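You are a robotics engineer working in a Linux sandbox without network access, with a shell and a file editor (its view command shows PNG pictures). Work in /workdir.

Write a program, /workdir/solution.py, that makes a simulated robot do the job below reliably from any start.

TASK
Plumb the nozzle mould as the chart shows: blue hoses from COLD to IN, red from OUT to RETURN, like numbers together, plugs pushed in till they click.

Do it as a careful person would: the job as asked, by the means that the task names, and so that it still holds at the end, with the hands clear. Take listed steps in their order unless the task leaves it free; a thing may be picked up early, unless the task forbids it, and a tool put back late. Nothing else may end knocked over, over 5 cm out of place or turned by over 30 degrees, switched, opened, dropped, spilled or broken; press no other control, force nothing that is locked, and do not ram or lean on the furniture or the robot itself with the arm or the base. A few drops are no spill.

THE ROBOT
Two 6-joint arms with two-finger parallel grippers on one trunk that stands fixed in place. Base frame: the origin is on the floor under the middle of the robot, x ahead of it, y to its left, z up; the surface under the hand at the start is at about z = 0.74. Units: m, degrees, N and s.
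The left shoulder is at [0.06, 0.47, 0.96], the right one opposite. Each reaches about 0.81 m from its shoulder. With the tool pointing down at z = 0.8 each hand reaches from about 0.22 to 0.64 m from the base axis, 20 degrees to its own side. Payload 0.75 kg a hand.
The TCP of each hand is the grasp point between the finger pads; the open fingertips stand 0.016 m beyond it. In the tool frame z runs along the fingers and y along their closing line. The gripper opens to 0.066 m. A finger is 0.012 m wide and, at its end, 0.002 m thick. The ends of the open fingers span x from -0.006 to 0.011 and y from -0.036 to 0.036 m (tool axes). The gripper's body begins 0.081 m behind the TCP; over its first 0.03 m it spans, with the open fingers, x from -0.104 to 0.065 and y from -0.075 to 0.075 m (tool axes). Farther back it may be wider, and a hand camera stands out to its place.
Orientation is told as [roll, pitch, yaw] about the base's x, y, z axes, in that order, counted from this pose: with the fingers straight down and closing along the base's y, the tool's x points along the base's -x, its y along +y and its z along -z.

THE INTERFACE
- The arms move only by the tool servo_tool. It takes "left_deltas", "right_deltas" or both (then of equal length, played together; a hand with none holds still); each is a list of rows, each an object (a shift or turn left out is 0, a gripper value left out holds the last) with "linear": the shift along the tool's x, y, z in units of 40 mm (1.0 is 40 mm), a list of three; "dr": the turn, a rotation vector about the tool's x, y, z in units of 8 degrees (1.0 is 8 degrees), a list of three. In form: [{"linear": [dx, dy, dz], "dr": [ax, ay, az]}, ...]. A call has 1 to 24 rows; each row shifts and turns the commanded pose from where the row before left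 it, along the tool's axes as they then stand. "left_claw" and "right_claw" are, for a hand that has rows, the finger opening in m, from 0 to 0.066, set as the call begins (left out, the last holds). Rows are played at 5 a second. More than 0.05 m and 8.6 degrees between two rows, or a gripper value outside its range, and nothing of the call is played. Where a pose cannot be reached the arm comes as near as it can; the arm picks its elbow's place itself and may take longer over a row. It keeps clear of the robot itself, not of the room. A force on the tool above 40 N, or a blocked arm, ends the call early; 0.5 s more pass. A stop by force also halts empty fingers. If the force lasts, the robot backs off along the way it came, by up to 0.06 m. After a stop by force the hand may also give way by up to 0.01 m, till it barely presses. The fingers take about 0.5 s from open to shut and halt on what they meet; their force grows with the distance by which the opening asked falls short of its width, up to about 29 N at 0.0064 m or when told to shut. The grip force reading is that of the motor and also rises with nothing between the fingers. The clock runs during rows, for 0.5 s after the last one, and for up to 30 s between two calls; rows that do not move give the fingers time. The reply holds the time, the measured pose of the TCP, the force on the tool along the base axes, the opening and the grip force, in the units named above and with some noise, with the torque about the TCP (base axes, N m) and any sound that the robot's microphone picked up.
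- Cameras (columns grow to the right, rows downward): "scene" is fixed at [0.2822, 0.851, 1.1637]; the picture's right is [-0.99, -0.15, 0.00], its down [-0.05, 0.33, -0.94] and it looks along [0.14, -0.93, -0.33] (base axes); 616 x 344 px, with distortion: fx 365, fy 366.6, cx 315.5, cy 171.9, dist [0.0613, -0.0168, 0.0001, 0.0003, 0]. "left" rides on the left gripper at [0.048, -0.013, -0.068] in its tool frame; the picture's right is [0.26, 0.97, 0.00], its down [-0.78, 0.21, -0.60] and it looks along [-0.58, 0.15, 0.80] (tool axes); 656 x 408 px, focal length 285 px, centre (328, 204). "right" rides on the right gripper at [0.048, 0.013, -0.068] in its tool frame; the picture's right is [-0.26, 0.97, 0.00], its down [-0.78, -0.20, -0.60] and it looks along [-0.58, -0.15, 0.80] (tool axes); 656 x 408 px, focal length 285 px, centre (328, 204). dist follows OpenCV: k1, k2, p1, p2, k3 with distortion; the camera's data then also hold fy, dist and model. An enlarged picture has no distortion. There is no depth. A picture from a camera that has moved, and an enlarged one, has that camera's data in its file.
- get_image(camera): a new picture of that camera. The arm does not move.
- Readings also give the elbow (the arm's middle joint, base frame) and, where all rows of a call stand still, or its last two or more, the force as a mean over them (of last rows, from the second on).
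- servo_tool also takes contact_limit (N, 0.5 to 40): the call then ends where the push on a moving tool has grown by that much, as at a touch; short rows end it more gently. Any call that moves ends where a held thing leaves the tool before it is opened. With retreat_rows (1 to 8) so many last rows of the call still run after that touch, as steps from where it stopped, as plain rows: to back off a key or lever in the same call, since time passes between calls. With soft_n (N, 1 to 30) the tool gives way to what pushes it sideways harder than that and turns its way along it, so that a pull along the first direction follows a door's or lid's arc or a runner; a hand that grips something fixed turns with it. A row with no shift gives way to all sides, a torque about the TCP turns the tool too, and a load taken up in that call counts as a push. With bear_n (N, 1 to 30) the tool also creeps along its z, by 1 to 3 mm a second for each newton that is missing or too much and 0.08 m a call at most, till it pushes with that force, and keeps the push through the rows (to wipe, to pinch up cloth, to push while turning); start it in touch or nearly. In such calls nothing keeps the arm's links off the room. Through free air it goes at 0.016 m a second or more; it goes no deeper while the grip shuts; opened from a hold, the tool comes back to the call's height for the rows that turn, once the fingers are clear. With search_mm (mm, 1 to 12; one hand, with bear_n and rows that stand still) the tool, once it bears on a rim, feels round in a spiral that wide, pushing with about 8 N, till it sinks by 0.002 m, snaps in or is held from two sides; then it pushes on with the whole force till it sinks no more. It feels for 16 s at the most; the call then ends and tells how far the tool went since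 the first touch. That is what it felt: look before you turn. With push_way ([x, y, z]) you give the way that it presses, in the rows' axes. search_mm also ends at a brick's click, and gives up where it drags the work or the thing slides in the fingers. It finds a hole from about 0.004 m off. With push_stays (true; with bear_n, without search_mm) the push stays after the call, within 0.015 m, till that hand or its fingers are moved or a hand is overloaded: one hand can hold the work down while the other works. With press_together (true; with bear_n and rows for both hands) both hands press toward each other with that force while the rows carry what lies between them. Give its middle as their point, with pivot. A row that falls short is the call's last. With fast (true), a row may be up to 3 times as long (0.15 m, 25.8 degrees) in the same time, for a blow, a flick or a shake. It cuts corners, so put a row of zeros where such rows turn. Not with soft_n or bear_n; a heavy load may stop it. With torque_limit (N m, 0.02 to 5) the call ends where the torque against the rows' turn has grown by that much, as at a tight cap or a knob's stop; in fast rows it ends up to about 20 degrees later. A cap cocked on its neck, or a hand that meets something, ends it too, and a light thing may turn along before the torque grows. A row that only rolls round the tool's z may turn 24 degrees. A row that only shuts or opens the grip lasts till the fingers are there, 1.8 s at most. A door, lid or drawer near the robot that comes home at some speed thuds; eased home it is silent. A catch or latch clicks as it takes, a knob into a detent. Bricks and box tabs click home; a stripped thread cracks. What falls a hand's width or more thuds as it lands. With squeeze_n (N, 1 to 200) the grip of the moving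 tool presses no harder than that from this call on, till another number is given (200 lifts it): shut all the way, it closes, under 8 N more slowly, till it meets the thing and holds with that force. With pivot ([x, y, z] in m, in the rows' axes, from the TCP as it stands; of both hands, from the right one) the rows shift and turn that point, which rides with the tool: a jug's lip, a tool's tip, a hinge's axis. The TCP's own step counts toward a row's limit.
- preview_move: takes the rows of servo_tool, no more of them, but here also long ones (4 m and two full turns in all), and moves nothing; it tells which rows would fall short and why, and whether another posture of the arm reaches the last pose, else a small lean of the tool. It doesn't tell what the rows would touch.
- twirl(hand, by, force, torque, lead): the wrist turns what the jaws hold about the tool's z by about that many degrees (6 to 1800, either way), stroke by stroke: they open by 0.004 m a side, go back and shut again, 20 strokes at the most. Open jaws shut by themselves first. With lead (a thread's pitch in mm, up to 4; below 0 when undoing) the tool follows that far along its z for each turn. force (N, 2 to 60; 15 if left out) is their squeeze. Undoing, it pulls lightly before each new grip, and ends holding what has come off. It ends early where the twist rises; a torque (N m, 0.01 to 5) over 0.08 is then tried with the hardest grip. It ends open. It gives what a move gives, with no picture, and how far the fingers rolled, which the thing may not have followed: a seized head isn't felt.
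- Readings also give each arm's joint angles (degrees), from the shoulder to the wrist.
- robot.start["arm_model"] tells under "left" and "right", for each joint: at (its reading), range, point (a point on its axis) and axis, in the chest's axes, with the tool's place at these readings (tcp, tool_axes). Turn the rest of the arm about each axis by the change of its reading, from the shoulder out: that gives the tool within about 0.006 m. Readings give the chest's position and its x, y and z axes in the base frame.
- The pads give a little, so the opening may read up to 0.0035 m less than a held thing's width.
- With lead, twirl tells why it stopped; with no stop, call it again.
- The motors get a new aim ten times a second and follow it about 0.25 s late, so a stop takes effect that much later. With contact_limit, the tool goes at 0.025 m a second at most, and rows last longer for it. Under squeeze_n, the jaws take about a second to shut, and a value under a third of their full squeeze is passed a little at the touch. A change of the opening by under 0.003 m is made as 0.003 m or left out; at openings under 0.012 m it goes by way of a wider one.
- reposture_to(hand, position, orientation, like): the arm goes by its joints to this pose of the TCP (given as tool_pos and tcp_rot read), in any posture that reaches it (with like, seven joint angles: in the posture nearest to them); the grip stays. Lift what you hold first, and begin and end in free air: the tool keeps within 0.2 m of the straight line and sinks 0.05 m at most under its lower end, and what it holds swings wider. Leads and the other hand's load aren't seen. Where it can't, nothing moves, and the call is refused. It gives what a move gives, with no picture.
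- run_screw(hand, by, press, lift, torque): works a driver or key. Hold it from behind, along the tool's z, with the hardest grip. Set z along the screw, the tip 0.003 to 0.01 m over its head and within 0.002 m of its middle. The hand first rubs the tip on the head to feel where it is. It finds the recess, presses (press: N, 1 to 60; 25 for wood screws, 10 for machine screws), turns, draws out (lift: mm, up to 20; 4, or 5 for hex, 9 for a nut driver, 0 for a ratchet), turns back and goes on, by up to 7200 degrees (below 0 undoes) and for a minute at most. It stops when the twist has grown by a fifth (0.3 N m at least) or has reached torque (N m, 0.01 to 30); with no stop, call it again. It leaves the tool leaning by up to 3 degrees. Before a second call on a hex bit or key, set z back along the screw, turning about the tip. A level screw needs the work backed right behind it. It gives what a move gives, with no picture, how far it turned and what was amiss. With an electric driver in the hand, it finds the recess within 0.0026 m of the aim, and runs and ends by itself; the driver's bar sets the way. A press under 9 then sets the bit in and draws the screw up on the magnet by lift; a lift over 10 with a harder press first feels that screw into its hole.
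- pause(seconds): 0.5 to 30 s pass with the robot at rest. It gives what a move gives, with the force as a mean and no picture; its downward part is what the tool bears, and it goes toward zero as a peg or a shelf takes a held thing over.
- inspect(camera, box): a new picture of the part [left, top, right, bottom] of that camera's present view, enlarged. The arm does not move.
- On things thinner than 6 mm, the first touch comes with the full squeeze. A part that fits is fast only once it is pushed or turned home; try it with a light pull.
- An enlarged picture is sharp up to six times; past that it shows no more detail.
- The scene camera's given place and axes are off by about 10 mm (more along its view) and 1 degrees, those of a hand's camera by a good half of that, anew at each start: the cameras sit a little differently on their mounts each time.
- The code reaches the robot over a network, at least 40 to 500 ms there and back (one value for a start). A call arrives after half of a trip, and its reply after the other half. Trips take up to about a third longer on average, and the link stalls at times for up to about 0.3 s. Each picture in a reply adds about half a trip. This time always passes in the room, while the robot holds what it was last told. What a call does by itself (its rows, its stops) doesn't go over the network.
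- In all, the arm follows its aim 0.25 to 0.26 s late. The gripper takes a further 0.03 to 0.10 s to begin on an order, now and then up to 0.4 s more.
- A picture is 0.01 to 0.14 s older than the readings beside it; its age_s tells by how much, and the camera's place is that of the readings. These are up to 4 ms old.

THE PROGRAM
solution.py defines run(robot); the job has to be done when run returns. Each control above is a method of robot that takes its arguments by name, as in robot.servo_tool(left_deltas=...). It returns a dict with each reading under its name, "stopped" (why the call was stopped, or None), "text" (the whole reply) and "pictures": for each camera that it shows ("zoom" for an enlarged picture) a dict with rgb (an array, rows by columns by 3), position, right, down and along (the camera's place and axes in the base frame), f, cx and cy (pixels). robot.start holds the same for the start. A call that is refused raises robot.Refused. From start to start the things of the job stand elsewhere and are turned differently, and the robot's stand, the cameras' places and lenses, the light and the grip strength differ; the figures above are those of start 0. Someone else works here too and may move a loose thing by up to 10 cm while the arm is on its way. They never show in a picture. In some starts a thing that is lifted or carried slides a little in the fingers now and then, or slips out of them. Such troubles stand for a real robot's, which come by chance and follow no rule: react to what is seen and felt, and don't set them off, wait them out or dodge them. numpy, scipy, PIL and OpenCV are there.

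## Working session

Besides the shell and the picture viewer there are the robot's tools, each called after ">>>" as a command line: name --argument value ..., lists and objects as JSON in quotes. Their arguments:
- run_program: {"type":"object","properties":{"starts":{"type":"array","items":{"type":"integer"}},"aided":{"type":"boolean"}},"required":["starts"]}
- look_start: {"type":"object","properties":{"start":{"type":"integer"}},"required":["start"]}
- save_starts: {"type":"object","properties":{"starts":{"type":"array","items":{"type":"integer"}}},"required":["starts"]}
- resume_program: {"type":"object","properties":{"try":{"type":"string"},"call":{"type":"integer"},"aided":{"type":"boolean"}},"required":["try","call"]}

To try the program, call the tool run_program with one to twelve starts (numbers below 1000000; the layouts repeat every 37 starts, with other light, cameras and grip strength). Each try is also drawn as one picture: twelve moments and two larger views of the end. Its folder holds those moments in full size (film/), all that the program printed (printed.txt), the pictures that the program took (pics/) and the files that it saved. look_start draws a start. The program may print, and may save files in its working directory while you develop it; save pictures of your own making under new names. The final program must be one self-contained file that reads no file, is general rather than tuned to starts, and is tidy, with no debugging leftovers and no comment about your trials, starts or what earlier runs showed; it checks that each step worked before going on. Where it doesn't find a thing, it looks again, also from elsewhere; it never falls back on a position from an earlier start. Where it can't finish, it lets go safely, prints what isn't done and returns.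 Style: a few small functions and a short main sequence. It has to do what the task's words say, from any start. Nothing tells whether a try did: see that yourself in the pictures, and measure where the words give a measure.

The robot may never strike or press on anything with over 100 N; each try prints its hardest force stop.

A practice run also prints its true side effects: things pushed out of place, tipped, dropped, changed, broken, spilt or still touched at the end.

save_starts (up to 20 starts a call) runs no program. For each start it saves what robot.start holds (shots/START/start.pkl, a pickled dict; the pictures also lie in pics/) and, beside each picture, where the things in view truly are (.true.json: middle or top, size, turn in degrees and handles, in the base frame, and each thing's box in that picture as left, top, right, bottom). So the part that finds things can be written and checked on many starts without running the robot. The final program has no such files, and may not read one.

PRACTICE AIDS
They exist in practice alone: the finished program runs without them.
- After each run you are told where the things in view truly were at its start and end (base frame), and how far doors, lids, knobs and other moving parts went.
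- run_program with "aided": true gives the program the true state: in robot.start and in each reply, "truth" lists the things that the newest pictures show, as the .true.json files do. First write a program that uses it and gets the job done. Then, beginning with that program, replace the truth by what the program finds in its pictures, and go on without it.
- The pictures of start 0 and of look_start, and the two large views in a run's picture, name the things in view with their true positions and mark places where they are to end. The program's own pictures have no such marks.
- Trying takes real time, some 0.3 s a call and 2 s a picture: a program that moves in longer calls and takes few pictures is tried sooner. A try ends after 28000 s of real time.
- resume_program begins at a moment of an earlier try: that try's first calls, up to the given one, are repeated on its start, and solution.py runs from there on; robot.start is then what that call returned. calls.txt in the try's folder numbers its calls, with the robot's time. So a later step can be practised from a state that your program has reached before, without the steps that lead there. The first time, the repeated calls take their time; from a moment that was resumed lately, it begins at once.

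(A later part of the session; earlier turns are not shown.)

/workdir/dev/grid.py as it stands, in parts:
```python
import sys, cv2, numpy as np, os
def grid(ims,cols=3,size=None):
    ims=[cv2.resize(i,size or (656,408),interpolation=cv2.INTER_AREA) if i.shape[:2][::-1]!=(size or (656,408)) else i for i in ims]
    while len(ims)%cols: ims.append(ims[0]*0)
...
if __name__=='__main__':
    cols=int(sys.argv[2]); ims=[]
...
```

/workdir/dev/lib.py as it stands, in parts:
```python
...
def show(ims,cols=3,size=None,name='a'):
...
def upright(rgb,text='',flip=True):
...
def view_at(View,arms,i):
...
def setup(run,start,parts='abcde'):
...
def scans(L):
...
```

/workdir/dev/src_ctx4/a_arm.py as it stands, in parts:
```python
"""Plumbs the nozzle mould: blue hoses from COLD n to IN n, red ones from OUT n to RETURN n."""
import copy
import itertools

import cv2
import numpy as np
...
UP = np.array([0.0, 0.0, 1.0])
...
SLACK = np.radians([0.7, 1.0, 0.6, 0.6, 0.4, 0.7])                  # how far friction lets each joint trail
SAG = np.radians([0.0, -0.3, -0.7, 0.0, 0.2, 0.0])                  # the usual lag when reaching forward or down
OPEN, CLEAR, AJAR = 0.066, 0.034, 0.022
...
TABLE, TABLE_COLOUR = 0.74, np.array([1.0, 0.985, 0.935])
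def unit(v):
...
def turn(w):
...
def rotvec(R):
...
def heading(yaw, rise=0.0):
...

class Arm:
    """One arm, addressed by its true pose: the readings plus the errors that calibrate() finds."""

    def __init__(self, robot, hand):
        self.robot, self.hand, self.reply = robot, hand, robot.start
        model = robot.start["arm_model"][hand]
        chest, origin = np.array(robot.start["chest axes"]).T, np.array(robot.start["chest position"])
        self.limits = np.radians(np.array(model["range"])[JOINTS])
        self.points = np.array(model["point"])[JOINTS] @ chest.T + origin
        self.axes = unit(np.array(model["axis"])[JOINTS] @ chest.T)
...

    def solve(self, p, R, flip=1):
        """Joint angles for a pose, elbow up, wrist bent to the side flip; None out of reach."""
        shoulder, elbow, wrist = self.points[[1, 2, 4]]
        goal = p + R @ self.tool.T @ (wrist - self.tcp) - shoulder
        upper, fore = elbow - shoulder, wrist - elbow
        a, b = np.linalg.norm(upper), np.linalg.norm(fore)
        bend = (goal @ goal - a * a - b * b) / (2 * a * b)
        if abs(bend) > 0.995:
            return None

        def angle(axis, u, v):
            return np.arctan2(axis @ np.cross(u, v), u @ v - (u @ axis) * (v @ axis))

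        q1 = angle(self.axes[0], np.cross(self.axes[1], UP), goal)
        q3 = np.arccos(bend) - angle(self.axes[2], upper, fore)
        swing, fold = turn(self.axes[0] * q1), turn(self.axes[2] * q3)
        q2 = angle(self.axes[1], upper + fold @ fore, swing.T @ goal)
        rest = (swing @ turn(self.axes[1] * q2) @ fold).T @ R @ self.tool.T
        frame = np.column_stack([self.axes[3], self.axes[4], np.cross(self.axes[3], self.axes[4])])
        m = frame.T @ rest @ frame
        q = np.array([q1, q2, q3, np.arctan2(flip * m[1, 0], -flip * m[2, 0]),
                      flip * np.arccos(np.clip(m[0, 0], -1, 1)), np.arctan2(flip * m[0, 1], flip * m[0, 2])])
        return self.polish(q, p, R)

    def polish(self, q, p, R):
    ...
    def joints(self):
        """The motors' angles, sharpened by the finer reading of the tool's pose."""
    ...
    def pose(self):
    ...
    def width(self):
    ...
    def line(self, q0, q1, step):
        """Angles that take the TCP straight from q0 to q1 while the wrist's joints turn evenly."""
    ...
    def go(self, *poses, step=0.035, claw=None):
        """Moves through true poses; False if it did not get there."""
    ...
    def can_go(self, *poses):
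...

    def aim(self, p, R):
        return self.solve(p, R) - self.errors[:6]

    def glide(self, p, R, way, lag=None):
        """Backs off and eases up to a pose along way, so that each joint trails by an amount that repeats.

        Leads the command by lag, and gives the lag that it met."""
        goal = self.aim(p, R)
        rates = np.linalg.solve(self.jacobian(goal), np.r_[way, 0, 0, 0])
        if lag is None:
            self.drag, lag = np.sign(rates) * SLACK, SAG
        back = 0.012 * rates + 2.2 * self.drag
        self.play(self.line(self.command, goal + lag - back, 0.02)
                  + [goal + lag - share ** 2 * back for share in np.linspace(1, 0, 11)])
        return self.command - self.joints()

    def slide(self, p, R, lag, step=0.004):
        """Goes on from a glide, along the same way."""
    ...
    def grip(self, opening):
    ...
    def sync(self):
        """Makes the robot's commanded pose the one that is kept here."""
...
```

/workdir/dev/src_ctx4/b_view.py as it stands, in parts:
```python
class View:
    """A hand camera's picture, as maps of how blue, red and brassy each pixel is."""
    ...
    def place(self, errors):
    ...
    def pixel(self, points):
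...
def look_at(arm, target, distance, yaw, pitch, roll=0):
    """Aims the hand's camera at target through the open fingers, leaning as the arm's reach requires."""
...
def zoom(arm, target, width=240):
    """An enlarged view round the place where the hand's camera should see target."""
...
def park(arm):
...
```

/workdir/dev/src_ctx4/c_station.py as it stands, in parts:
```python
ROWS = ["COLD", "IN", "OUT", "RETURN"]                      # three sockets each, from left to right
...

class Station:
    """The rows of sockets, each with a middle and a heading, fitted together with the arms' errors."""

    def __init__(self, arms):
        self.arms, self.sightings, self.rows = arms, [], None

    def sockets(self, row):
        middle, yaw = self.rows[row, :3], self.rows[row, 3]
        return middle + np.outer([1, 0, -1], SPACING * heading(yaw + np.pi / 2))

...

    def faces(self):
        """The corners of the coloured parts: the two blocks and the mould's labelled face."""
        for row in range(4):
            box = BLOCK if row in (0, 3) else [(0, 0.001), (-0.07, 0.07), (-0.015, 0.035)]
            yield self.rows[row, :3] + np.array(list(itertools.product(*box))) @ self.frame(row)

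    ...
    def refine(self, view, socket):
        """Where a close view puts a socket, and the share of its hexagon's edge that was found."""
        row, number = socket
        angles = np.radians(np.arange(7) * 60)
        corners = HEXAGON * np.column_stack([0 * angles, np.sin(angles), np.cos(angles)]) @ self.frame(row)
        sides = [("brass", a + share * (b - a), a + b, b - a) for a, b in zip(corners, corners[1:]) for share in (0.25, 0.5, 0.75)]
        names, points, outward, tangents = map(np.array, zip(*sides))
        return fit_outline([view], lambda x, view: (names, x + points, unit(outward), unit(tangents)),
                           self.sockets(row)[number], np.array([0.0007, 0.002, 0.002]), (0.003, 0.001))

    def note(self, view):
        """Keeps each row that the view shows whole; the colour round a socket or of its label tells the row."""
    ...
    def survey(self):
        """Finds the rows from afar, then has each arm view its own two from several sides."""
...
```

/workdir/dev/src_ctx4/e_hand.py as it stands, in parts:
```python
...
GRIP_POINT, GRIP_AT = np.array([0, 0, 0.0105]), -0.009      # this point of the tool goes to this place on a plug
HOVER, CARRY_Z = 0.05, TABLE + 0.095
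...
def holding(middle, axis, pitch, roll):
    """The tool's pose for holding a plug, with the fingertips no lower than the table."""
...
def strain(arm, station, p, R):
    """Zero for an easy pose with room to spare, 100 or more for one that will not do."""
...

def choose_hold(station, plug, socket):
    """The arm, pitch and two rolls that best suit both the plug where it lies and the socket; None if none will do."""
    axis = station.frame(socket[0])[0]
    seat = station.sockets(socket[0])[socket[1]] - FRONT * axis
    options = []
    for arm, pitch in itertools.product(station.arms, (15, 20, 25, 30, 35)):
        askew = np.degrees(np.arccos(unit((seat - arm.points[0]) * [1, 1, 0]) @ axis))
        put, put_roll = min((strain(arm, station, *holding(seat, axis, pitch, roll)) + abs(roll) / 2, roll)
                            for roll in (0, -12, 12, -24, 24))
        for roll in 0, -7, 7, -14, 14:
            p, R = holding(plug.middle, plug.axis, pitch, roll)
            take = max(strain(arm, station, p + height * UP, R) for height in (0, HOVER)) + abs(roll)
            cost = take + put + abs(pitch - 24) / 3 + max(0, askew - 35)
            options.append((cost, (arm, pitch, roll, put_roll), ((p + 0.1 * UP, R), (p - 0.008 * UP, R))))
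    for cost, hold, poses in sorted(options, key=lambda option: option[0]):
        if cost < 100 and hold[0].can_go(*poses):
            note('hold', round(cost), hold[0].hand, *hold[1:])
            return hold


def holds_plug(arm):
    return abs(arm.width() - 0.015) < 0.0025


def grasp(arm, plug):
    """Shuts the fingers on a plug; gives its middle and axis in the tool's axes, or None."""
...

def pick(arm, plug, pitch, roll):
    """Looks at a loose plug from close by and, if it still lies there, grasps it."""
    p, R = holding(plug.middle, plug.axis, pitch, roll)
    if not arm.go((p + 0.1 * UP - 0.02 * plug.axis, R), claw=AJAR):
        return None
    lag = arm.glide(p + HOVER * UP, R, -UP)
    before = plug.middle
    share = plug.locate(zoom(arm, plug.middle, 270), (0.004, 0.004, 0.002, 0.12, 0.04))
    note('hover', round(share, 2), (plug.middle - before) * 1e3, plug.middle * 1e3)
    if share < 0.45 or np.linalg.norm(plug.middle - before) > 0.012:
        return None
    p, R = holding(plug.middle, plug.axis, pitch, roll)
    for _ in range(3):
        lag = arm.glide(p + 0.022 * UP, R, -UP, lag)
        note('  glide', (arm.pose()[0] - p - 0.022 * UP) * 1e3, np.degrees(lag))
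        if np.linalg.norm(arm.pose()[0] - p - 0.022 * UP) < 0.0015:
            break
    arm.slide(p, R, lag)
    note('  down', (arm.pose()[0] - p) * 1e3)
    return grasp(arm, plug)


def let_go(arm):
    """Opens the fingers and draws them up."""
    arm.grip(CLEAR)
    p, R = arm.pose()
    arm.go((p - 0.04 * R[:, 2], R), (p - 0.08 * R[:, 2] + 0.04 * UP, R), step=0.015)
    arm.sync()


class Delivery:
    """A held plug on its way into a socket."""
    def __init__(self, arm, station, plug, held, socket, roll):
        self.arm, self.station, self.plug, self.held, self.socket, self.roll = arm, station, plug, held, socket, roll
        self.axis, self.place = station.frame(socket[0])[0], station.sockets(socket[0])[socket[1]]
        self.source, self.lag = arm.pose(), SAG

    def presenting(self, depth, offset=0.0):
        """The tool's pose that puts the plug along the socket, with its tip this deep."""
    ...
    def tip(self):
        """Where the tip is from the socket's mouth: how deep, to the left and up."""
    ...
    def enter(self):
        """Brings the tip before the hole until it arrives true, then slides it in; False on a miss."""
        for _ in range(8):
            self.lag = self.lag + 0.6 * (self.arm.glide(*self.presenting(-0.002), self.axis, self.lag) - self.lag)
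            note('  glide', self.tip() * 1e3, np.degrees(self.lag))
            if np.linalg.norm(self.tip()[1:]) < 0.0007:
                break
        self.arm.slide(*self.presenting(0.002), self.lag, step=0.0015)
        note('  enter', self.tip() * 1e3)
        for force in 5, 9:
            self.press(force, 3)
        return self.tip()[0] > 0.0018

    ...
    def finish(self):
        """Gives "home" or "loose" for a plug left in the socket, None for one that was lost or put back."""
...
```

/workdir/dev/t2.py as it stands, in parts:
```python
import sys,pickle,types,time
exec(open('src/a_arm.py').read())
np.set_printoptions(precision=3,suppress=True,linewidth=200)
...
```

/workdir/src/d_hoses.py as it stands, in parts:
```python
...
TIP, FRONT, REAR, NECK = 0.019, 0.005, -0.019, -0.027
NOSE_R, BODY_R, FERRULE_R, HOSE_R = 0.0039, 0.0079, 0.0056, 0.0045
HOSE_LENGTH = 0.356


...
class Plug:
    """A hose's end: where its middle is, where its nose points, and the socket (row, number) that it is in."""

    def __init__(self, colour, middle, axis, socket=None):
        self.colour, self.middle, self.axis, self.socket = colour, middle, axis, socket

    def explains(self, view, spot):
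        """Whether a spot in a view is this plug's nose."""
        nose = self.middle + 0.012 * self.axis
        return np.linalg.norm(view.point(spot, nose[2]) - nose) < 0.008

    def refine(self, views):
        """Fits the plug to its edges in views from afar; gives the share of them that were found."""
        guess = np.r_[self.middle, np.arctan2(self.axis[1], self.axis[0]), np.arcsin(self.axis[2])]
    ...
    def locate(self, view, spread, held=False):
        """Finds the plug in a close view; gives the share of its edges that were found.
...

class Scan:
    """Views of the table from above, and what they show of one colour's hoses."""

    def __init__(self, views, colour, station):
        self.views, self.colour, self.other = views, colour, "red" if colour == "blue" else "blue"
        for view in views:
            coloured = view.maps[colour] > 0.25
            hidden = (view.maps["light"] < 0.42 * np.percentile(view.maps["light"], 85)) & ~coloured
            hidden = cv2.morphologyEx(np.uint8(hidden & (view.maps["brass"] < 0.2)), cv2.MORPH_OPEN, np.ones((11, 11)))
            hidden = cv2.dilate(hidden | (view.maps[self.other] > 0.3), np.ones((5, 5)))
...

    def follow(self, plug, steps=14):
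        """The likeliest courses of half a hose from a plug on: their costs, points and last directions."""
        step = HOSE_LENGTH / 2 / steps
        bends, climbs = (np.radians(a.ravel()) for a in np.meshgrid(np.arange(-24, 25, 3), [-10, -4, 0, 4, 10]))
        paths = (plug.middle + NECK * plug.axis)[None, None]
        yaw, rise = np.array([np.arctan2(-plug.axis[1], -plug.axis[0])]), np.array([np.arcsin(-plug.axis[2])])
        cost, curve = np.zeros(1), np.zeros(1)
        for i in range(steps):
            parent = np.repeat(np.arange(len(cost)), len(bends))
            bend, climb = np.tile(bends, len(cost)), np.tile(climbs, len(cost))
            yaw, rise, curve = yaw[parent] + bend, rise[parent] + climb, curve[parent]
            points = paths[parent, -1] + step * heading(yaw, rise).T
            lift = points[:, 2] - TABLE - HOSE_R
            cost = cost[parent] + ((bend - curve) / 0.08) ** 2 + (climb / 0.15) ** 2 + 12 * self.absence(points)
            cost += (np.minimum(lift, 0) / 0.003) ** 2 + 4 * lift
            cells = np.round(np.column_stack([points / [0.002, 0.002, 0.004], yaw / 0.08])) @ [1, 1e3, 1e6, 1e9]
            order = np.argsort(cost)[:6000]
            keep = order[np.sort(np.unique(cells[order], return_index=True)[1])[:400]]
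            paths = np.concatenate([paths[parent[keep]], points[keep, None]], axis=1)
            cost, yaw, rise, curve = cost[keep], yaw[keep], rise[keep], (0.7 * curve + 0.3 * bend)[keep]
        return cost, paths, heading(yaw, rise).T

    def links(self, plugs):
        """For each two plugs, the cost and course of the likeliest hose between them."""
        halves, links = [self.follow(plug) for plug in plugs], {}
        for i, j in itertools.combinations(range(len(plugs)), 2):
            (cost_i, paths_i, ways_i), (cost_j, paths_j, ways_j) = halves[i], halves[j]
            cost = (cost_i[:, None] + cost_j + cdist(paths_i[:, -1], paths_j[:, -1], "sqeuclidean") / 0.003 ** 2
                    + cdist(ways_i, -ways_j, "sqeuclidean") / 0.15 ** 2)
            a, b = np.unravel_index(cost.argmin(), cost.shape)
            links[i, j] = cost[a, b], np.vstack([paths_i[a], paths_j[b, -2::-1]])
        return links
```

```bash
cd /workdir; python3 - <<'E'
import re
# ---------- arm
s=open('src/a_arm.py').read()
s=s.replace("import copy\nimport itertools\n","import copy\nimport functools\nimport itertools\n")
s=s.replace('''class Arm:
    """One arm''','''class OutOfReach(Exception):
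    """No joint angles give the pose that was asked for."""


class Arm:
    """One arm''')
s=s.replace('''        """Joint angles for a pose, elbow up, wrist bent to the side flip; None out of reach."""''','''        """Joint angles for a pose, with the elbow up; None out of reach."""''')
s=s.replace("def solve(self, p, R, flip=1):","def solve(self, p, R):")
s=s.replace('''        q = np.array([q1, q2, q3, np.arctan2(flip * m[1, 0], -flip * m[2, 0]),
                      flip * np.arccos(np.clip(m[0, 0], -1, 1)), np.arctan2(flip * m[0, 1], flip * m[0, 2])])
        return self.polish(q, p, R)''','''        wrist = np.arctan2(m[1, 0], -m[2, 0]), np.arccos(np.clip(m[0, 0], -1, 1)), np.arctan2(m[0, 1], m[0, 2])
        return self.polish(np.array([q1, q2, q3, *wrist]), p, R)''')
s=s.replace('''    def aim(self, p, R):
        return self.solve(p, R) - self.errors[:6]
''','''    def aim(self, p, R):
        """The motors' angles for a true pose."""
        q = self.solve(p, R)
        if q is None:
            raise OutOfReach
        return q - self.errors[:6]
''')
s=s.replace('''    def glide(self, p, R, way, lag=None):
        """Backs off and eases up to a pose along way, so that each joint trails by an amount that repeats.

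        Leads the command by lag, and gives the lag that it met."""''','''    def glide(self, p, R, way, lag=None):
        """Backs off and eases up to a pose along way, so that each joint trails by an amount that repeats.

        Leads the command by lag, and gives a better value for it."""''')
s=s.replace('''        if lag is None:
            self.drag, lag = np.sign(rates) * SLACK, SAG
''','''        trust = 0.4
        if lag is None:
            self.drag, lag, trust = np.sign(rates) * SLACK, SAG, 0.0
''')
s=s.replace("        return self.command - self.joints()\n","        return trust * lag + (1 - trust) * (self.command - self.joints())\n")
open('src/a_arm.py','w').write(s)

# ---------- station
s=open('src/c_station.py').read()
s=s.replace('''class Station:
''','''def partner(socket):
    """The socket that the chart joins to this one; a socket is a row and a place in it."""
    return socket[0] ^ 1, socket[1]


class Station:
''')
s=s.replace('''        self.arms, self.sightings, self.rows = arms, [], None
''','''        self.arms, self.sightings, self.rows = arms, [], None
        self.filled = {}            # for each socket with a plug in it, whether that has clicked
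''')
s=s.replace('''    def faces(self):''','''    def place(self, socket):
        return self.sockets(socket[0])[socket[1]]

    def arc(self, socket):
        """Points on the near half of a hose that hangs from this socket towards its partner."""
        t = np.linspace(0, 0.5, 50)[:, None]
        mouth, out = self.place(socket), -heading(self.rows[socket[0], 3])
        bow = 0.032 * out + t * (1 - t) * (0.45 * out - 0.12 * UP) + t * t * (3 - 2 * t) * (self.place(partner(socket)) - mouth)
        return mouth + np.vstack([np.arange(0, 0.032, 0.004)[:, None] * out, bow])

    def faces(self):''')
s=s.replace("        row, number = socket\n        angles","        angles").replace("np.cos(angles)]) @ self.frame(row)","np.cos(angles)]) @ self.frame(socket[0])").replace("self.sockets(row)[number], np.array([0.0007","self.place(socket), np.array([0.0007")
open('src/c_station.py','w').write(s)

# ---------- hoses
s=open('src/d_hoses.py').read()
s=s.replace("HOSE_LENGTH = 0.356\n","HOSE_LENGTH, LINKS = 0.356, 28\n")
s=s.replace('''    """A hose's end: where its middle is, where its nose points, and the socket (row, number) that it is in."""

    def __init__(self, colour, middle, axis, socket=None):
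        self.colour, self.middle, self.axis, self.socket = colour, middle, axis, socket
''','''    """A hose's end: where its middle is, where its nose points, and the socket that it is in."""

    def __init__(self, colour, middle, axis, socket=None, hidden=False):
        self.colour, self.middle, self.axis, self.socket, self.hidden = colour, middle, axis, socket, hidden
''')
s=s.replace('''class Scan:
''','''class Hose:
    """An unfinished hose: the plug that goes in next, the other one, and the course from tip to tip."""

    def __init__(self, plug, far, course, doubt):
        self.plug, self.far, self.doubt = plug, far, doubt
        course = np.vstack([plug.middle + TIP * plug.axis, course, far.middle + TIP * far.axis])
        run = np.r_[0, np.cumsum(np.linalg.norm(np.diff(course, axis=0), axis=1))]
        self.course = np.column_stack([np.interp(np.arange(0, run[-1], STITCH), run, column) for column in course.T])


def pairings(ends, links, single):
    """All ways to pair ends up, with their costs; an end that stays single is paired with itself."""
    if not ends:
        yield 0.0, []
    for other in ends:
        for cost, pairs in pairings([end for end in ends[1:] if end != other], links, single):
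            yield cost + (single if other == ends[0] else links[ends[0], other][0]), [(ends[0], other), *pairs]


class Scan:
''')
s=s.replace("HOSE_LENGTH, LINKS = 0.356, 28\n","HOSE_LENGTH, LINKS, STITCH = 0.356, 28, 0.004       # a hose is traced in links and kept as points a stitch apart\n")
s=s.replace('''    def follow(self, plug, steps=14):
        """The likeliest courses of half a hose from a plug on: their costs, points and last directions."""
        step = HOSE_LENGTH / 2 / steps
''','''    def follow(self, plug, steps):
        """The likeliest courses of a hose from a plug on: their costs, points and last directions."""
''')
s=s.replace("for i in range(steps):","for _ in range(steps):").replace("paths[parent, -1] + step * heading","paths[parent, -1] + HOSE_LENGTH / LINKS * heading")
s=s.replace("halves, links = [self.follow(plug) for plug in plugs], {}","halves, links = [self.follow(plug, LINKS // 2) for plug in plugs], {}")
s+='''
    def hoses(self, plugs, count, outward):
        """Joins plugs up to hoses, of which there are count; a loose hose's end that lies farther outward comes last."""
        links, plugs = self.links(plugs), plugs[:9]
        ranked = sorted(pairings(list(range(len(plugs))), links, 45 if len(plugs) < 2 * count else 150), key=lambda way: way[0])
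        note('scan', self.colour, len(plugs), [(round(cost), pairs) for cost, pairs in ranked[:2]])
        REC.log.append(('note', 'plugs', [(p.middle, p.axis, p.socket) for p in plugs]))
        for i, j in ranked[0][1]:
            a, b = plugs[i], plugs[j]
            margin = min([cost for cost, pairs in ranked if (i, j) not in pairs], default=np.inf) - ranked[0][0]
            if i != j:
                course = links[i, j][1]
            elif len(plugs) < 2 * count:
                course, way = (part[0] for part in self.follow(a, LINKS)[1:])
                b = Plug(self.colour, course[-1] - NECK * way, way, hidden=True)
            else:
                continue
            if a.socket or (not b.socket and (a.middle - b.middle) @ outward > 0):
                a, b, course = b, a, course[::-1]
            hose = Hose(a, b, course, 8 * max(0, 20 - margin) if b.socket else 0)
            hose.under = self.cover(self.other, hose.course).max() > 0.6
            yield hose
'''
s=s.replace("        links, plugs = self.links(plugs), plugs[:9]\n","        links = self.links(plugs)\n")
open('src/d_hoses.py','w').write(s)

# ---------- hand
s=open('src/e_hand.py').read()
a=s.index('def choose_hold('); b=s.index('def holds_plug')
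s=s[:a]+'''def intrusion(p, R, points):
    """How deep the fingers, taken as one wedge, cut into any of these points as they come down to a pose."""
    x, y, z = np.moveaxis((points[:, None] - p - np.arange(0, 0.06, 0.005)[:, None] * UP) @ R, -1, 0)
    back = 0.016 - z
    return np.min([back, 0.013 + 0.4 * back - np.abs(y), 0.008 + 0.35 * back - np.abs(x - 0.003)], axis=0).max(initial=-1)


def effort(arm, station, p, R, others):
    """Like strain, for reaching down to a pose between the points of other hoses."""
    return max(strain(arm, station, p + height * UP, R) for height in (0, HOVER)) + 9000 * max(0, intrusion(p, R, others) + 0.006)


def holds(station, plug, socket, others):
    """The arm, pitch and two rolls that could take a plug from where it lies to a socket, each with its cost."""
    axis = station.frame(socket[0])[0]
    seat = station.place(socket) - FRONT * axis
    for arm, pitch in itertools.product(station.arms, (15, 20, 25, 30, 35)):
        askew = np.degrees(np.arccos(unit((seat - arm.points[0]) * [1, 1, 0]) @ axis))
        put, put_roll = min((strain(arm, station, *holding(seat, axis, pitch, roll)) + abs(roll) / 2, roll)
                            for roll in (0, -12, 12, -24, 24))
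        for roll in (0, -7, 7, -14, 14) if put < 100 else ():
            take = effort(arm, station, *holding(plug.middle, plug.axis, pitch, roll), others)
            if take < 100:
                yield take + put + abs(roll) + abs(pitch - 24) / 3 + max(0, askew - 35), (arm, pitch, roll, put_roll)


'''+s[b:]
a=s.index('def pick('); b=s.index('def let_go')
s=s[:a]+'''def hover(arm, p, R):
    """Brings the fingers, ajar, over a pose; gives the arm's lag there, or None."""
    if arm.go((p + 0.1 * UP - 0.02 * unit(R[:, 2] * [1, 1, 0]), R), claw=AJAR):
        return arm.glide(p + HOVER * UP, R, -UP)


def descend(arm, p, R, lag):
    """Goes on down to a pose; False if something is in the fingers' way."""
    for _ in range(3):
        lag = arm.glide(p + 0.022 * UP, R, -UP, lag)
        miss = arm.pose()[0] - p - 0.022 * UP
        note('  glide', miss * 1e3, np.degrees(lag))
        if miss[2] > 0.007:
            return False
        if np.linalg.norm(miss) < 0.0015:
            break
    arm.slide(p, R, lag)
    note('  down', (arm.pose()[0] - p) * 1e3)
    return arm.pose()[0][2] < p[2] + 0.009


def pick(arm, plug, pitch, roll):
    """Looks at a loose plug from close by and, if it still lies there, grasps it."""
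    lag, before = hover(arm, *holding(plug.middle, plug.axis, pitch, roll)), plug.middle
    if lag is None:
        return None
    share = plug.locate(zoom(arm, plug.middle, 270), (0.004, 0.004, 0.002, 0.12, 0.04))
    note('hover', round(share, 2), (plug.middle - before) * 1e3, plug.middle * 1e3)
    there = share > 0.45 and np.linalg.norm(plug.middle - before) < 0.012
    if there and descend(arm, *holding(plug.middle, plug.axis, pitch, roll), lag):
        return grasp(arm, plug)


def tug(arm, start, goal):
    """Takes a hose at one pose, lifts it a little and draws it to another."""
    lag = hover(arm, *start)
    if lag is not None and descend(arm, *start, lag):
        arm.grip(0.0)
        note('  pinch', arm.width() * 1e3)
        if 0.004 < arm.width() < 0.012:
            arm.go(*((p + 0.018 * UP, R) for p, R in (start, goal)), step=0.008)


'''+s[b:]
s=s.replace("station.frame(socket[0])[0], station.sockets(socket[0])[socket[1]]","station.frame(socket[0])[0], station.place(socket)")
s=s.replace("self.lag = self.lag + 0.6 * (self.arm.glide(*self.presenting(-0.002), self.axis, self.lag) - self.lag)","self.lag = self.arm.glide(*self.presenting(-0.002), self.axis, self.lag)")
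open('src/e_hand.py','w').write(s)
E
cat > src/f_job.py <<'E'


COLOURS = ["blue", "blue", "red", "red"]                    # of the hoses in each row
SLANTS = [(0.0, 0, -10), (0.04, 25, 5), (-0.04, -25, -20)]   # for views of the table: shift, yaw and pitch


def find_hoses(station, row):
    """Traces the unfinished hoses of a row's colour; looks from other sides as well while a plug is missing."""
    arm, colour, (inner, outer) = station.arms[row // 2], COLOURS[row], [(1, 0), (2, 3)][row // 2]
    ahead, left, _ = station.frame(inner)
    middle = station.rows[1:3, :3].mean(0) - 0.13 * ahead - 0.045 * UP
    count = sum((outer, number) not in station.filled for number in range(3))
    seated = [Plug(colour, station.place(socket) - FRONT * ahead, ahead, socket) for socket in station.filled
              if socket[0] == inner and partner(socket) not in station.filled]
    park(station.arms[1 - row // 2])
    arm.grip(OPEN)
    views = []
    for shift, yaw, pitch in SLANTS:
        for aside in -0.02, 0.1, 0.22, 0.34, 0.46:
            target = middle + (aside + shift) * arm.side * left
            if look_at(arm, target, 0.42, station.rows[inner, 3] + np.radians(yaw), pitch):
                views.append(zoom(arm, target, 390))
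        scan = Scan(views, colour, station)
        plugs = seated + scan.plugs()
        if len(plugs) >= 2 * count:
            break
    return list(scan.hoses(plugs[:8], count, arm.side * left))


def foresight(station, options):
    """For each hose and socket, the least that loose plugs come to lie under hanging hoses if that one is next."""
    @functools.lru_cache(None)
    def cover(hose, socket):
        depth = intrusion(*holding(hose.plug.middle, hose.plug.axis, 24, 0), station.arc(socket))
        return 4000 * np.clip(depth + 0.02, 0, 0.04)

    @functools.lru_cache(None)
    def total(hose, socket, options):
        rest = frozenset(option for option in options if option[0] is not hose and option[1] != socket)
        passed = {s for _, s in rest if s[0] == socket[0] and (s[1] - socket[1]) * (partner(s)[0] - s[0]) > 0}
        return (5 * len(passed) + sum(cover(other, socket) for other in {other for other, _ in rest})
                + min((total(*option, rest) for option in rest), default=0))

    return [total(*option, frozenset(options)) for option in options]


def obstacles(station, hoses, own):
    """Points on all hoses but one."""
    traced = [hose.far.socket for hose in hoses]
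    return np.vstack([np.zeros((0, 3))] + [hose.course for hose in hoses if hose is not own]
                     + [station.arc(socket) for socket in station.filled if socket not in traced])


def tugs(station, hose, others):
    """Ways to draw a plug into the open by its hose: cost, arm, and the poses to take it at and to leave it at."""
    random, plug, course = np.random.default_rng(0), hose.plug, hose.course
    hanging, frame = others[others[:, 2] > TABLE + 0.02], station.frame(1)
    for _ in range(1500):
        i = int(15 + 65 * random.random() ** 2)
        reach, spot, way = i * STITCH, course[i], unit(course[i - 2] - course[i + 2])
        shift = random.uniform(0.03, 0.1) * heading(random.uniform(-np.pi, np.pi))
        twist = turn(UP * random.normal(0, 0.5) * (reach < 0.1))
        axis = way * random.choice([1, -1])
        p, R = holding(spot - GRIP_AT * axis - 0.004 * UP, axis, 15, 0)
        middle = np.r_[(spot + shift + twist @ (plug.middle - spot))[:2], TABLE + BODY_R]
        ahead, aside, _ = frame @ (middle - station.rows[1:3, :3].mean(0))
        span = np.linalg.norm(spot + shift - hose.far.middle) - max(np.linalg.norm(spot - hose.far.middle), 0.8 * (0.4 - reach))
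        edge = ((course + shift - station.rows[1, :3]) @ frame[0]).min()
        if not (-0.22 < ahead < -0.045 and abs(aside) < 0.52 and edge > -0.31) or (hose.far.socket and span > 0):
            continue
        after = min(effort(arm, station, *holding(middle, unit(twist @ plug.axis * [1, 1, 0]), 24, 0), others) for arm in station.arms)
        path = max(intrusion(p + share * shift + 0.015 * UP, R, hanging) for share in (0.25, 0.5, 0.75, 1))
        after += 9000 * max(0, path + 0.006) + 150 * reach * (2 + unit(shift) @ way) + 150 * np.linalg.norm(shift)
        for arm in station.arms:
            cost = max(effort(arm, station, p, R, others), strain(arm, station, p + shift, twist @ R))
            if cost < 100:
                yield cost + after, arm, (p, R), (p + shift, twist @ R)


def within_reach(arm, p, R):
    return arm.can_go((p + 0.1 * UP, R), (p - 0.008 * UP, R))


def setback(failures, point):
    """A cost for trying again where a grasp has already been tried."""
    return 50 * sum(np.linalg.norm(point - at) < 0.012 for at in failures)


def connect_one(station, hoses, options, failures):
    """Takes the best of the options' plugs to its socket; False if none can be taken where it lies."""
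    moves = []
    for (hose, socket), burial in zip(options, foresight(station, options)):
        trouble = hose.doubt + setback(failures, hose.plug.middle)
        if trouble < 100 and not hose.plug.hidden:
            moves += [(burial + trouble + 30 * hose.under + cost / 2, hose.plug, socket, *hold)
                      for cost, hold in holds(station, hose.plug, socket, obstacles(station, hoses, hose))]
    for cost, plug, socket, arm, pitch, take_roll, put_roll in sorted(moves, key=lambda move: move[0]):
        if within_reach(arm, *holding(plug.middle, plug.axis, pitch, take_roll)):
            note('MOVE', round(cost), plug.middle, socket, arm.hand, pitch, take_roll, put_roll)
            failures.append(plug.middle)
            with free_hand(station, arm):
                held = pick(arm, plug, pitch, take_roll)
                state = held and Delivery(arm, station, plug, held, socket, put_roll).finish()
                note('DONE', state)
                if state:
                    station.filled[socket] = state == "home"
            return True
    return False


def free_one(station, hoses, due, failures):
    """Draws one of the plugs that are due to where it can be seen and taken."""
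    moves = [(cost + setback(failures, start[0]), arm, start, goal)
             for hose in due for cost, arm, start, goal in tugs(station, hose, obstacles(station, hoses, hose))]
    for cost, arm, start, goal in sorted(moves, key=lambda move: move[0])[:30]:
        if within_reach(arm, *start) and within_reach(arm, *goal):
            note('TUG', round(cost), arm.hand, start[0] * 1e3, (goal[0] - start[0]) * 1e3, np.degrees(rotvec(goal[1] @ start[1].T)))
            failures.append(start[0])
            with free_hand(station, arm):
                tug(arm, start, goal)
            return


@contextlib.contextmanager
def free_hand(station, arm):
    """Gives an arm the table to itself, and has it let go in the end."""
    park(station.arms[arm is station.arms[0]])
    with contextlib.suppress(OutOfReach, arm.robot.Refused):
        yield
    let_go(arm)


def fill(station, rows):
    """Plugs hoses into these rows: any loose one at the mould, the one from the partner socket at a block."""
    failures = []
    for _ in range(4 + 6 * len(rows)):
        sockets = [socket for socket in itertools.product(rows, range(3))
                   if socket not in station.filled and (socket[0] in (1, 2) or partner(socket) in station.filled)]
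        if not sockets:
            return
        hoses = [hose for row in sorted({row for row, _ in sockets}) for hose in find_hoses(station, row)]
        options = [(hose, socket) for hose in hoses for socket in sockets if hose.plug.colour == COLOURS[socket[0]]
                   and hose.far.socket == (None if socket[0] in (1, 2) else partner(socket))]
        if not connect_one(station, hoses, options, failures):
            free_one(station, hoses, [hose for hose in hoses if hose in dict(options)], failures)


def run(robot):
    arms = [Arm(robot, hand) for hand in ("left", "right")]
    for arm in arms:
        arm.sync()
    for arm in arms:
        park(arm)
        View(arm)
    station = Station(arms)
    if station.survey():
        note('cal', station.rows, [arm.errors for arm in arms])
        for rows in (1, 2), (0,), (3,):
            fill(station, rows)
    for arm in arms:
        park(arm)
    for row, number in itertools.product(range(4), range(3)):
        if not station.filled.get((row, number)):
            print(f"Not done: no plug has clicked into {ROWS[row]} {number + 1}.")
E
sed -i 's/^import copy$/import contextlib\nimport copy/' src/a_arm.py; sh dev/build.sh
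```

```text
(no output)
```

```bash
cd /workdir; python3 - <<'E'
s=open('src/d_hoses.py').read()
s=s.replace("links[i, j] = cost[a, b], np.vstack","links[i, j] = np.inf if plugs[i].socket and plugs[j].socket else cost[a, b], np.vstack")
open('src/d_hoses.py','w').write(s)
E
cd dev; cat > t20.py <<'E'
"plan offline from a logged scan"
from lib import *
run,start=sys.argv[1:3]; ns,L,arms,st=setup(run,start,'abcdef'); ns['REC']=types.SimpleNamespace(log=[]); ns['note']=lambda *a:print('  ',*a); globals().update(ns); ims=[]
use=[int(a) for a in sys.argv[3].split(',')]
for want in map(int,sys.argv[4:]):
    i,idx=min(scans(L),key=lambda s:abs(s[0]-want)); col=L[i][2][0]
    st.filled={}
    for n,k,r in L[:i]:
        if n=='note' and k=='MOVE': sock=r[2]
        if n=='note' and k=='DONE' and r[0]: st.filled[sock]=True
    V=[view_at(View,arms,j) for j in idx]; sc=Scan(V,col,st); t0=time.time()
    P=[Plug(col,m,a,s) for m,a,s in L[i+1][2] if s]+sc.plugs(); inner=1 if col=='blue' else 2
    H=list(sc.hoses(P,sum((inner^1,n) not in st.filled for n in range(3)),np.array([0,1 if col=='blue' else -1,0])))
    free=[(inner,n) for n in range(3) if (inner,n) not in st.filled]
    opts=[(h,s) for h in H for s in free if not h.far.socket] if free else [(h,partner(h.far.socket)) for h in H if h.far.socket]
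    t1=time.time(); F=foresight(st,opts); best={}
    for (h,s),f in zip(opts,F):
        o=obstacles(st,H,h); c=min(holds(st,h.plug,s,o),key=lambda c:c[0],default=None)
        print('    ',(h.plug.middle*1e3).round(),'hidden'*h.plug.hidden,s,'burial',round(f),'doubt',round(h.doubt),'under',h.under,'intr',round(1e3*intrusion(*holding(h.plug.middle,h.plug.axis,24,0),o)),c and (round(c[0]),c[1][0].hand,c[1][1:]))
        if c and not h.plug.hidden: best[h]=1
    t2=time.time(); T=[]
    for h in dict(opts):
        if h not in best: 
            tg=sorted(tugs(st,h,obstacles(st,H,h)),key=lambda t:t[0]); T+=tg[:1]
            for c,a,s,g in tg[:2]: print('    tug',len(tg),round(c),a.hand,(s[0]*1e3).round(),((g[0]-s[0])*1e3).round(),np.degrees(rotvec(g[1]@s[1].T)).round())
    print('   times',round(t1-t0,1),round(t2-t1,1),round(time.time()-t2,1))
    for v in [V[u] for u in use]:
        im=v.rgb.copy(); line=lambda pts,c,w=1: cv2.polylines(im,[np.int32(v.pixel(np.array(pts))*16)],False,c,w,cv2.LINE_AA,4)
        for h,c in zip(H,((255,255,0),(0,255,0),(255,0,255),(0,255,255))): line(h.course,c); cv2.circle(im,tuple(np.int32(v.pixel(h.plug.middle)).tolist()),4,(0,0,0) if h.plug.hidden else (255,255,255),-1)
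        for s in st.filled: line(st.arc(s),(255,255,255))
        for c,a,s,g in T:
            p,q=(x[0]+x[1]@GRIP_POINT for x in (s,g)); line([p,q],(0,0,0),2); cv2.circle(im,tuple(np.int32(v.pixel(p)).tolist()),4,(0,255,0),-1)
        ims.append(upright(im,f'{start} {i}'))
show(ims,len(use))
E
python3 t20.py 27 7 0,1,2 70 543 680; cp ../view/a.png ../view/b.png;  python3 t20.py 27 13 0,1,2 73 221 414 878
```

```text
   scan blue 5 [(96, [(0, 3), (1, 1), (2, 4)]), (160, [(0, 0), (1, 1), (2, 4), (3, 3)])]
     [436.  43. 747.]  (1, 0) burial 129 doubt 0 under False intr -15 (38, 'left', (25, 7, 0))
     [436.  43. 747.]  (1, 1) burial 129 doubt 0 under False intr -15 (51, 'left', (35, 14, -12))
     [436.  43. 747.]  (1, 2) burial 10 doubt 0 under False intr -15 (63, 'left', (35, 14, -24))
     [364. -91. 745.]  (1, 0) burial 184 doubt 0 under False intr -90 (23, 'left', (35, 0, 0))
     [364. -91. 745.]  (1, 1) burial 135 doubt 0 under False intr -90 (14, 'right', (35, 0, 0))
     [364. -91. 745.]  (1, 2) burial 16 doubt 0 under False intr -90 (11, 'right', (35, 0, 0))
     [469. -35. 747.]  (1, 0) burial 54 doubt 0 under False intr -22 (26, 'left', (35, 0, 0))
     [469. -35. 747.]  (1, 1) burial 6 doubt 0 under False intr -22 (34, 'right', (35, 7, 0))
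     [469. -35. 747.]  (1, 2) burial 10 doubt 0 under False intr -22 (31, 'right', (35, 7, 0))
   times 8.1 1.4 0.0
   scan red 5 [(102, [(0, 4), (1, 2), (3, 3)]), (162, [(0, 4), (1, 1), (2, 2), (3, 3)])]
     [ 286. -168.  747.]  (2, 0) burial 231 doubt 0 under False intr -33 (23, 'right', (35, 0, 0))
     [ 286. -168.  747.]  (2, 1) burial 74 doubt 0 under False intr -33 (20, 'right', (35, 0, 0))
     [ 286. -168.  747.]  (2, 2) burial 0 doubt 0 under False intr -33 (24, 'right', (35, 0, 0))
     [ 357. -162.  748.]  (2, 0) burial 170 doubt 0 under False intr -22 (29, 'right', (35, -14, 0))
     [ 357. -162.  748.]  (2, 1) burial 74 doubt 0 under False intr -22 (26, 'right', (35, -14, 0))
     [ 357. -162.  748.]  (2, 2) burial 0 doubt 0 under False intr -22 (29, 'right', (20, -7, 0))
     [ 485. -103.  749.] hidden (2, 0) burial 71 doubt 0 under False intr 1 (96, 'right', (35, -7, 0))
     [ 485. -103.  749.] hidden (2, 1) burial 5 doubt 0 under False intr 1 (93, 'right', (35, -7, 0))
     [ 485. -103.  749.] hidden (2, 2) burial 0 doubt 0 under False intr 1 (97, 'right', (35, -7, 0))
    tug 186 63 right [ 379. -213.  758.] [-63. -65.   0.] [0. 0. 0.]
    tug 186 63 right [ 386. -200.  758.] [-65. -52.   0.] [0. 0. 0.]
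   times 7.3 1.1 5.0
   scan red 5 [(114, [(0, 4), (1, 2), (3, 3)]), (168, [(0, 0), (1, 2), (3, 3), (4, 4)])]
     [ 485. -106.  746.] hidden (2, 0) burial 0 doubt 0 under False intr 0 (97, 'right', (35, -14, 0))
    tug 61 113 right [ 384. -341.  759.] [-64. -21.   0.] [0. 0. 0.]
    tug 61 115 right [ 378. -325.  758.] [-78. -11.   0.] [0. 0. 0.]
   times 6.4 0.1 4.4
   scan blue 6 [(73, [(0, 3), (1, 4), (2, 5)]), (348, [(0, 3), (1, 1), (2, 5), (4, 4)])]
     [359. -68. 748.]  (1, 0) burial 262 doubt 0 under False intr -23 (26, 'left', (25, 0, 0))
     [359. -68. 748.]  (1, 1) burial 140 doubt 0 under False intr -23 (23, 'right', (20, 0, 0))
     [359. -68. 748.]  (1, 2) burial 111 doubt 0 under False intr -23 (20, 'right', (20, 0, 0))
     [338.  11. 747.]  (1, 0) burial 136 doubt 0 under False intr -4 (33, 'left', (25, 7, 0))
     [338.  11. 747.]  (1, 1) burial 119 doubt 0 under False intr -4 (38, 'right', (20, 7, 0))
     [338.  11. 747.]  (1, 2) burial 161 doubt 0 under False intr -4 (35, 'right', (20, 7, 0))
     [407.  17. 747.]  (1, 0) burial 229 doubt 0 under False intr -21 (25, 'left', (35, 0, 0))
     [407.  17. 747.]  (1, 1) burial 233 doubt 0 under False intr -21 (33, 'right', (35, 7, 0))
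     [407.  17. 747.]  (1, 2) burial 249 doubt 0 under False intr -21 (30, 'right', (35, 7, 0))
   times 7.5 1.0 0.0
   scan blue 6 [(80, [(0, 2), (1, 3), (4, 5)]), (269, [(0, 3), (1, 2), (4, 5)])]
     [352.  -8. 753.]  (1, 2) burial 0 doubt 0 under False intr 18 None
    tug 400 51 left [305. 188. 758.] [12. 48.  0.] [0. 0. 0.]
    tug 400 53 left [311. 214. 758.] [19. 48.  0.] [0. 0. 0.]
   times 4.7 0.1 10.3
   scan blue 3 [(76, [(0, 1), (2, 2)]), (135, [(0, 0), (1, 1), (2, 2)])]
     [386.  -5. 767.] hidden (1, 2) burial 0 doubt 0 under False intr 15 None
    tug 541 51 left [232. 145. 767.] [ 9. 42.  0.] [0. 0. 0.]
    tug 541 54 left [231. 121. 769.] [-15.  45.   0.] [0. 0. 0.]
   times 3.9 0.1 9.3
   scan blue 1 [(45, [(0, 0)])]
     [394.   5. 752.] hidden (1, 2) burial 0 doubt 0 under False intr 18 None
    tug 298 53 left [253. 179. 758.] [-3. 59.  0.] [0. 0. 0.]
    tug 298 57 left [248. 130. 757.] [-8. 88.  0.] [0. 0. 0.]
   times 1.6 0.1 9.2
```

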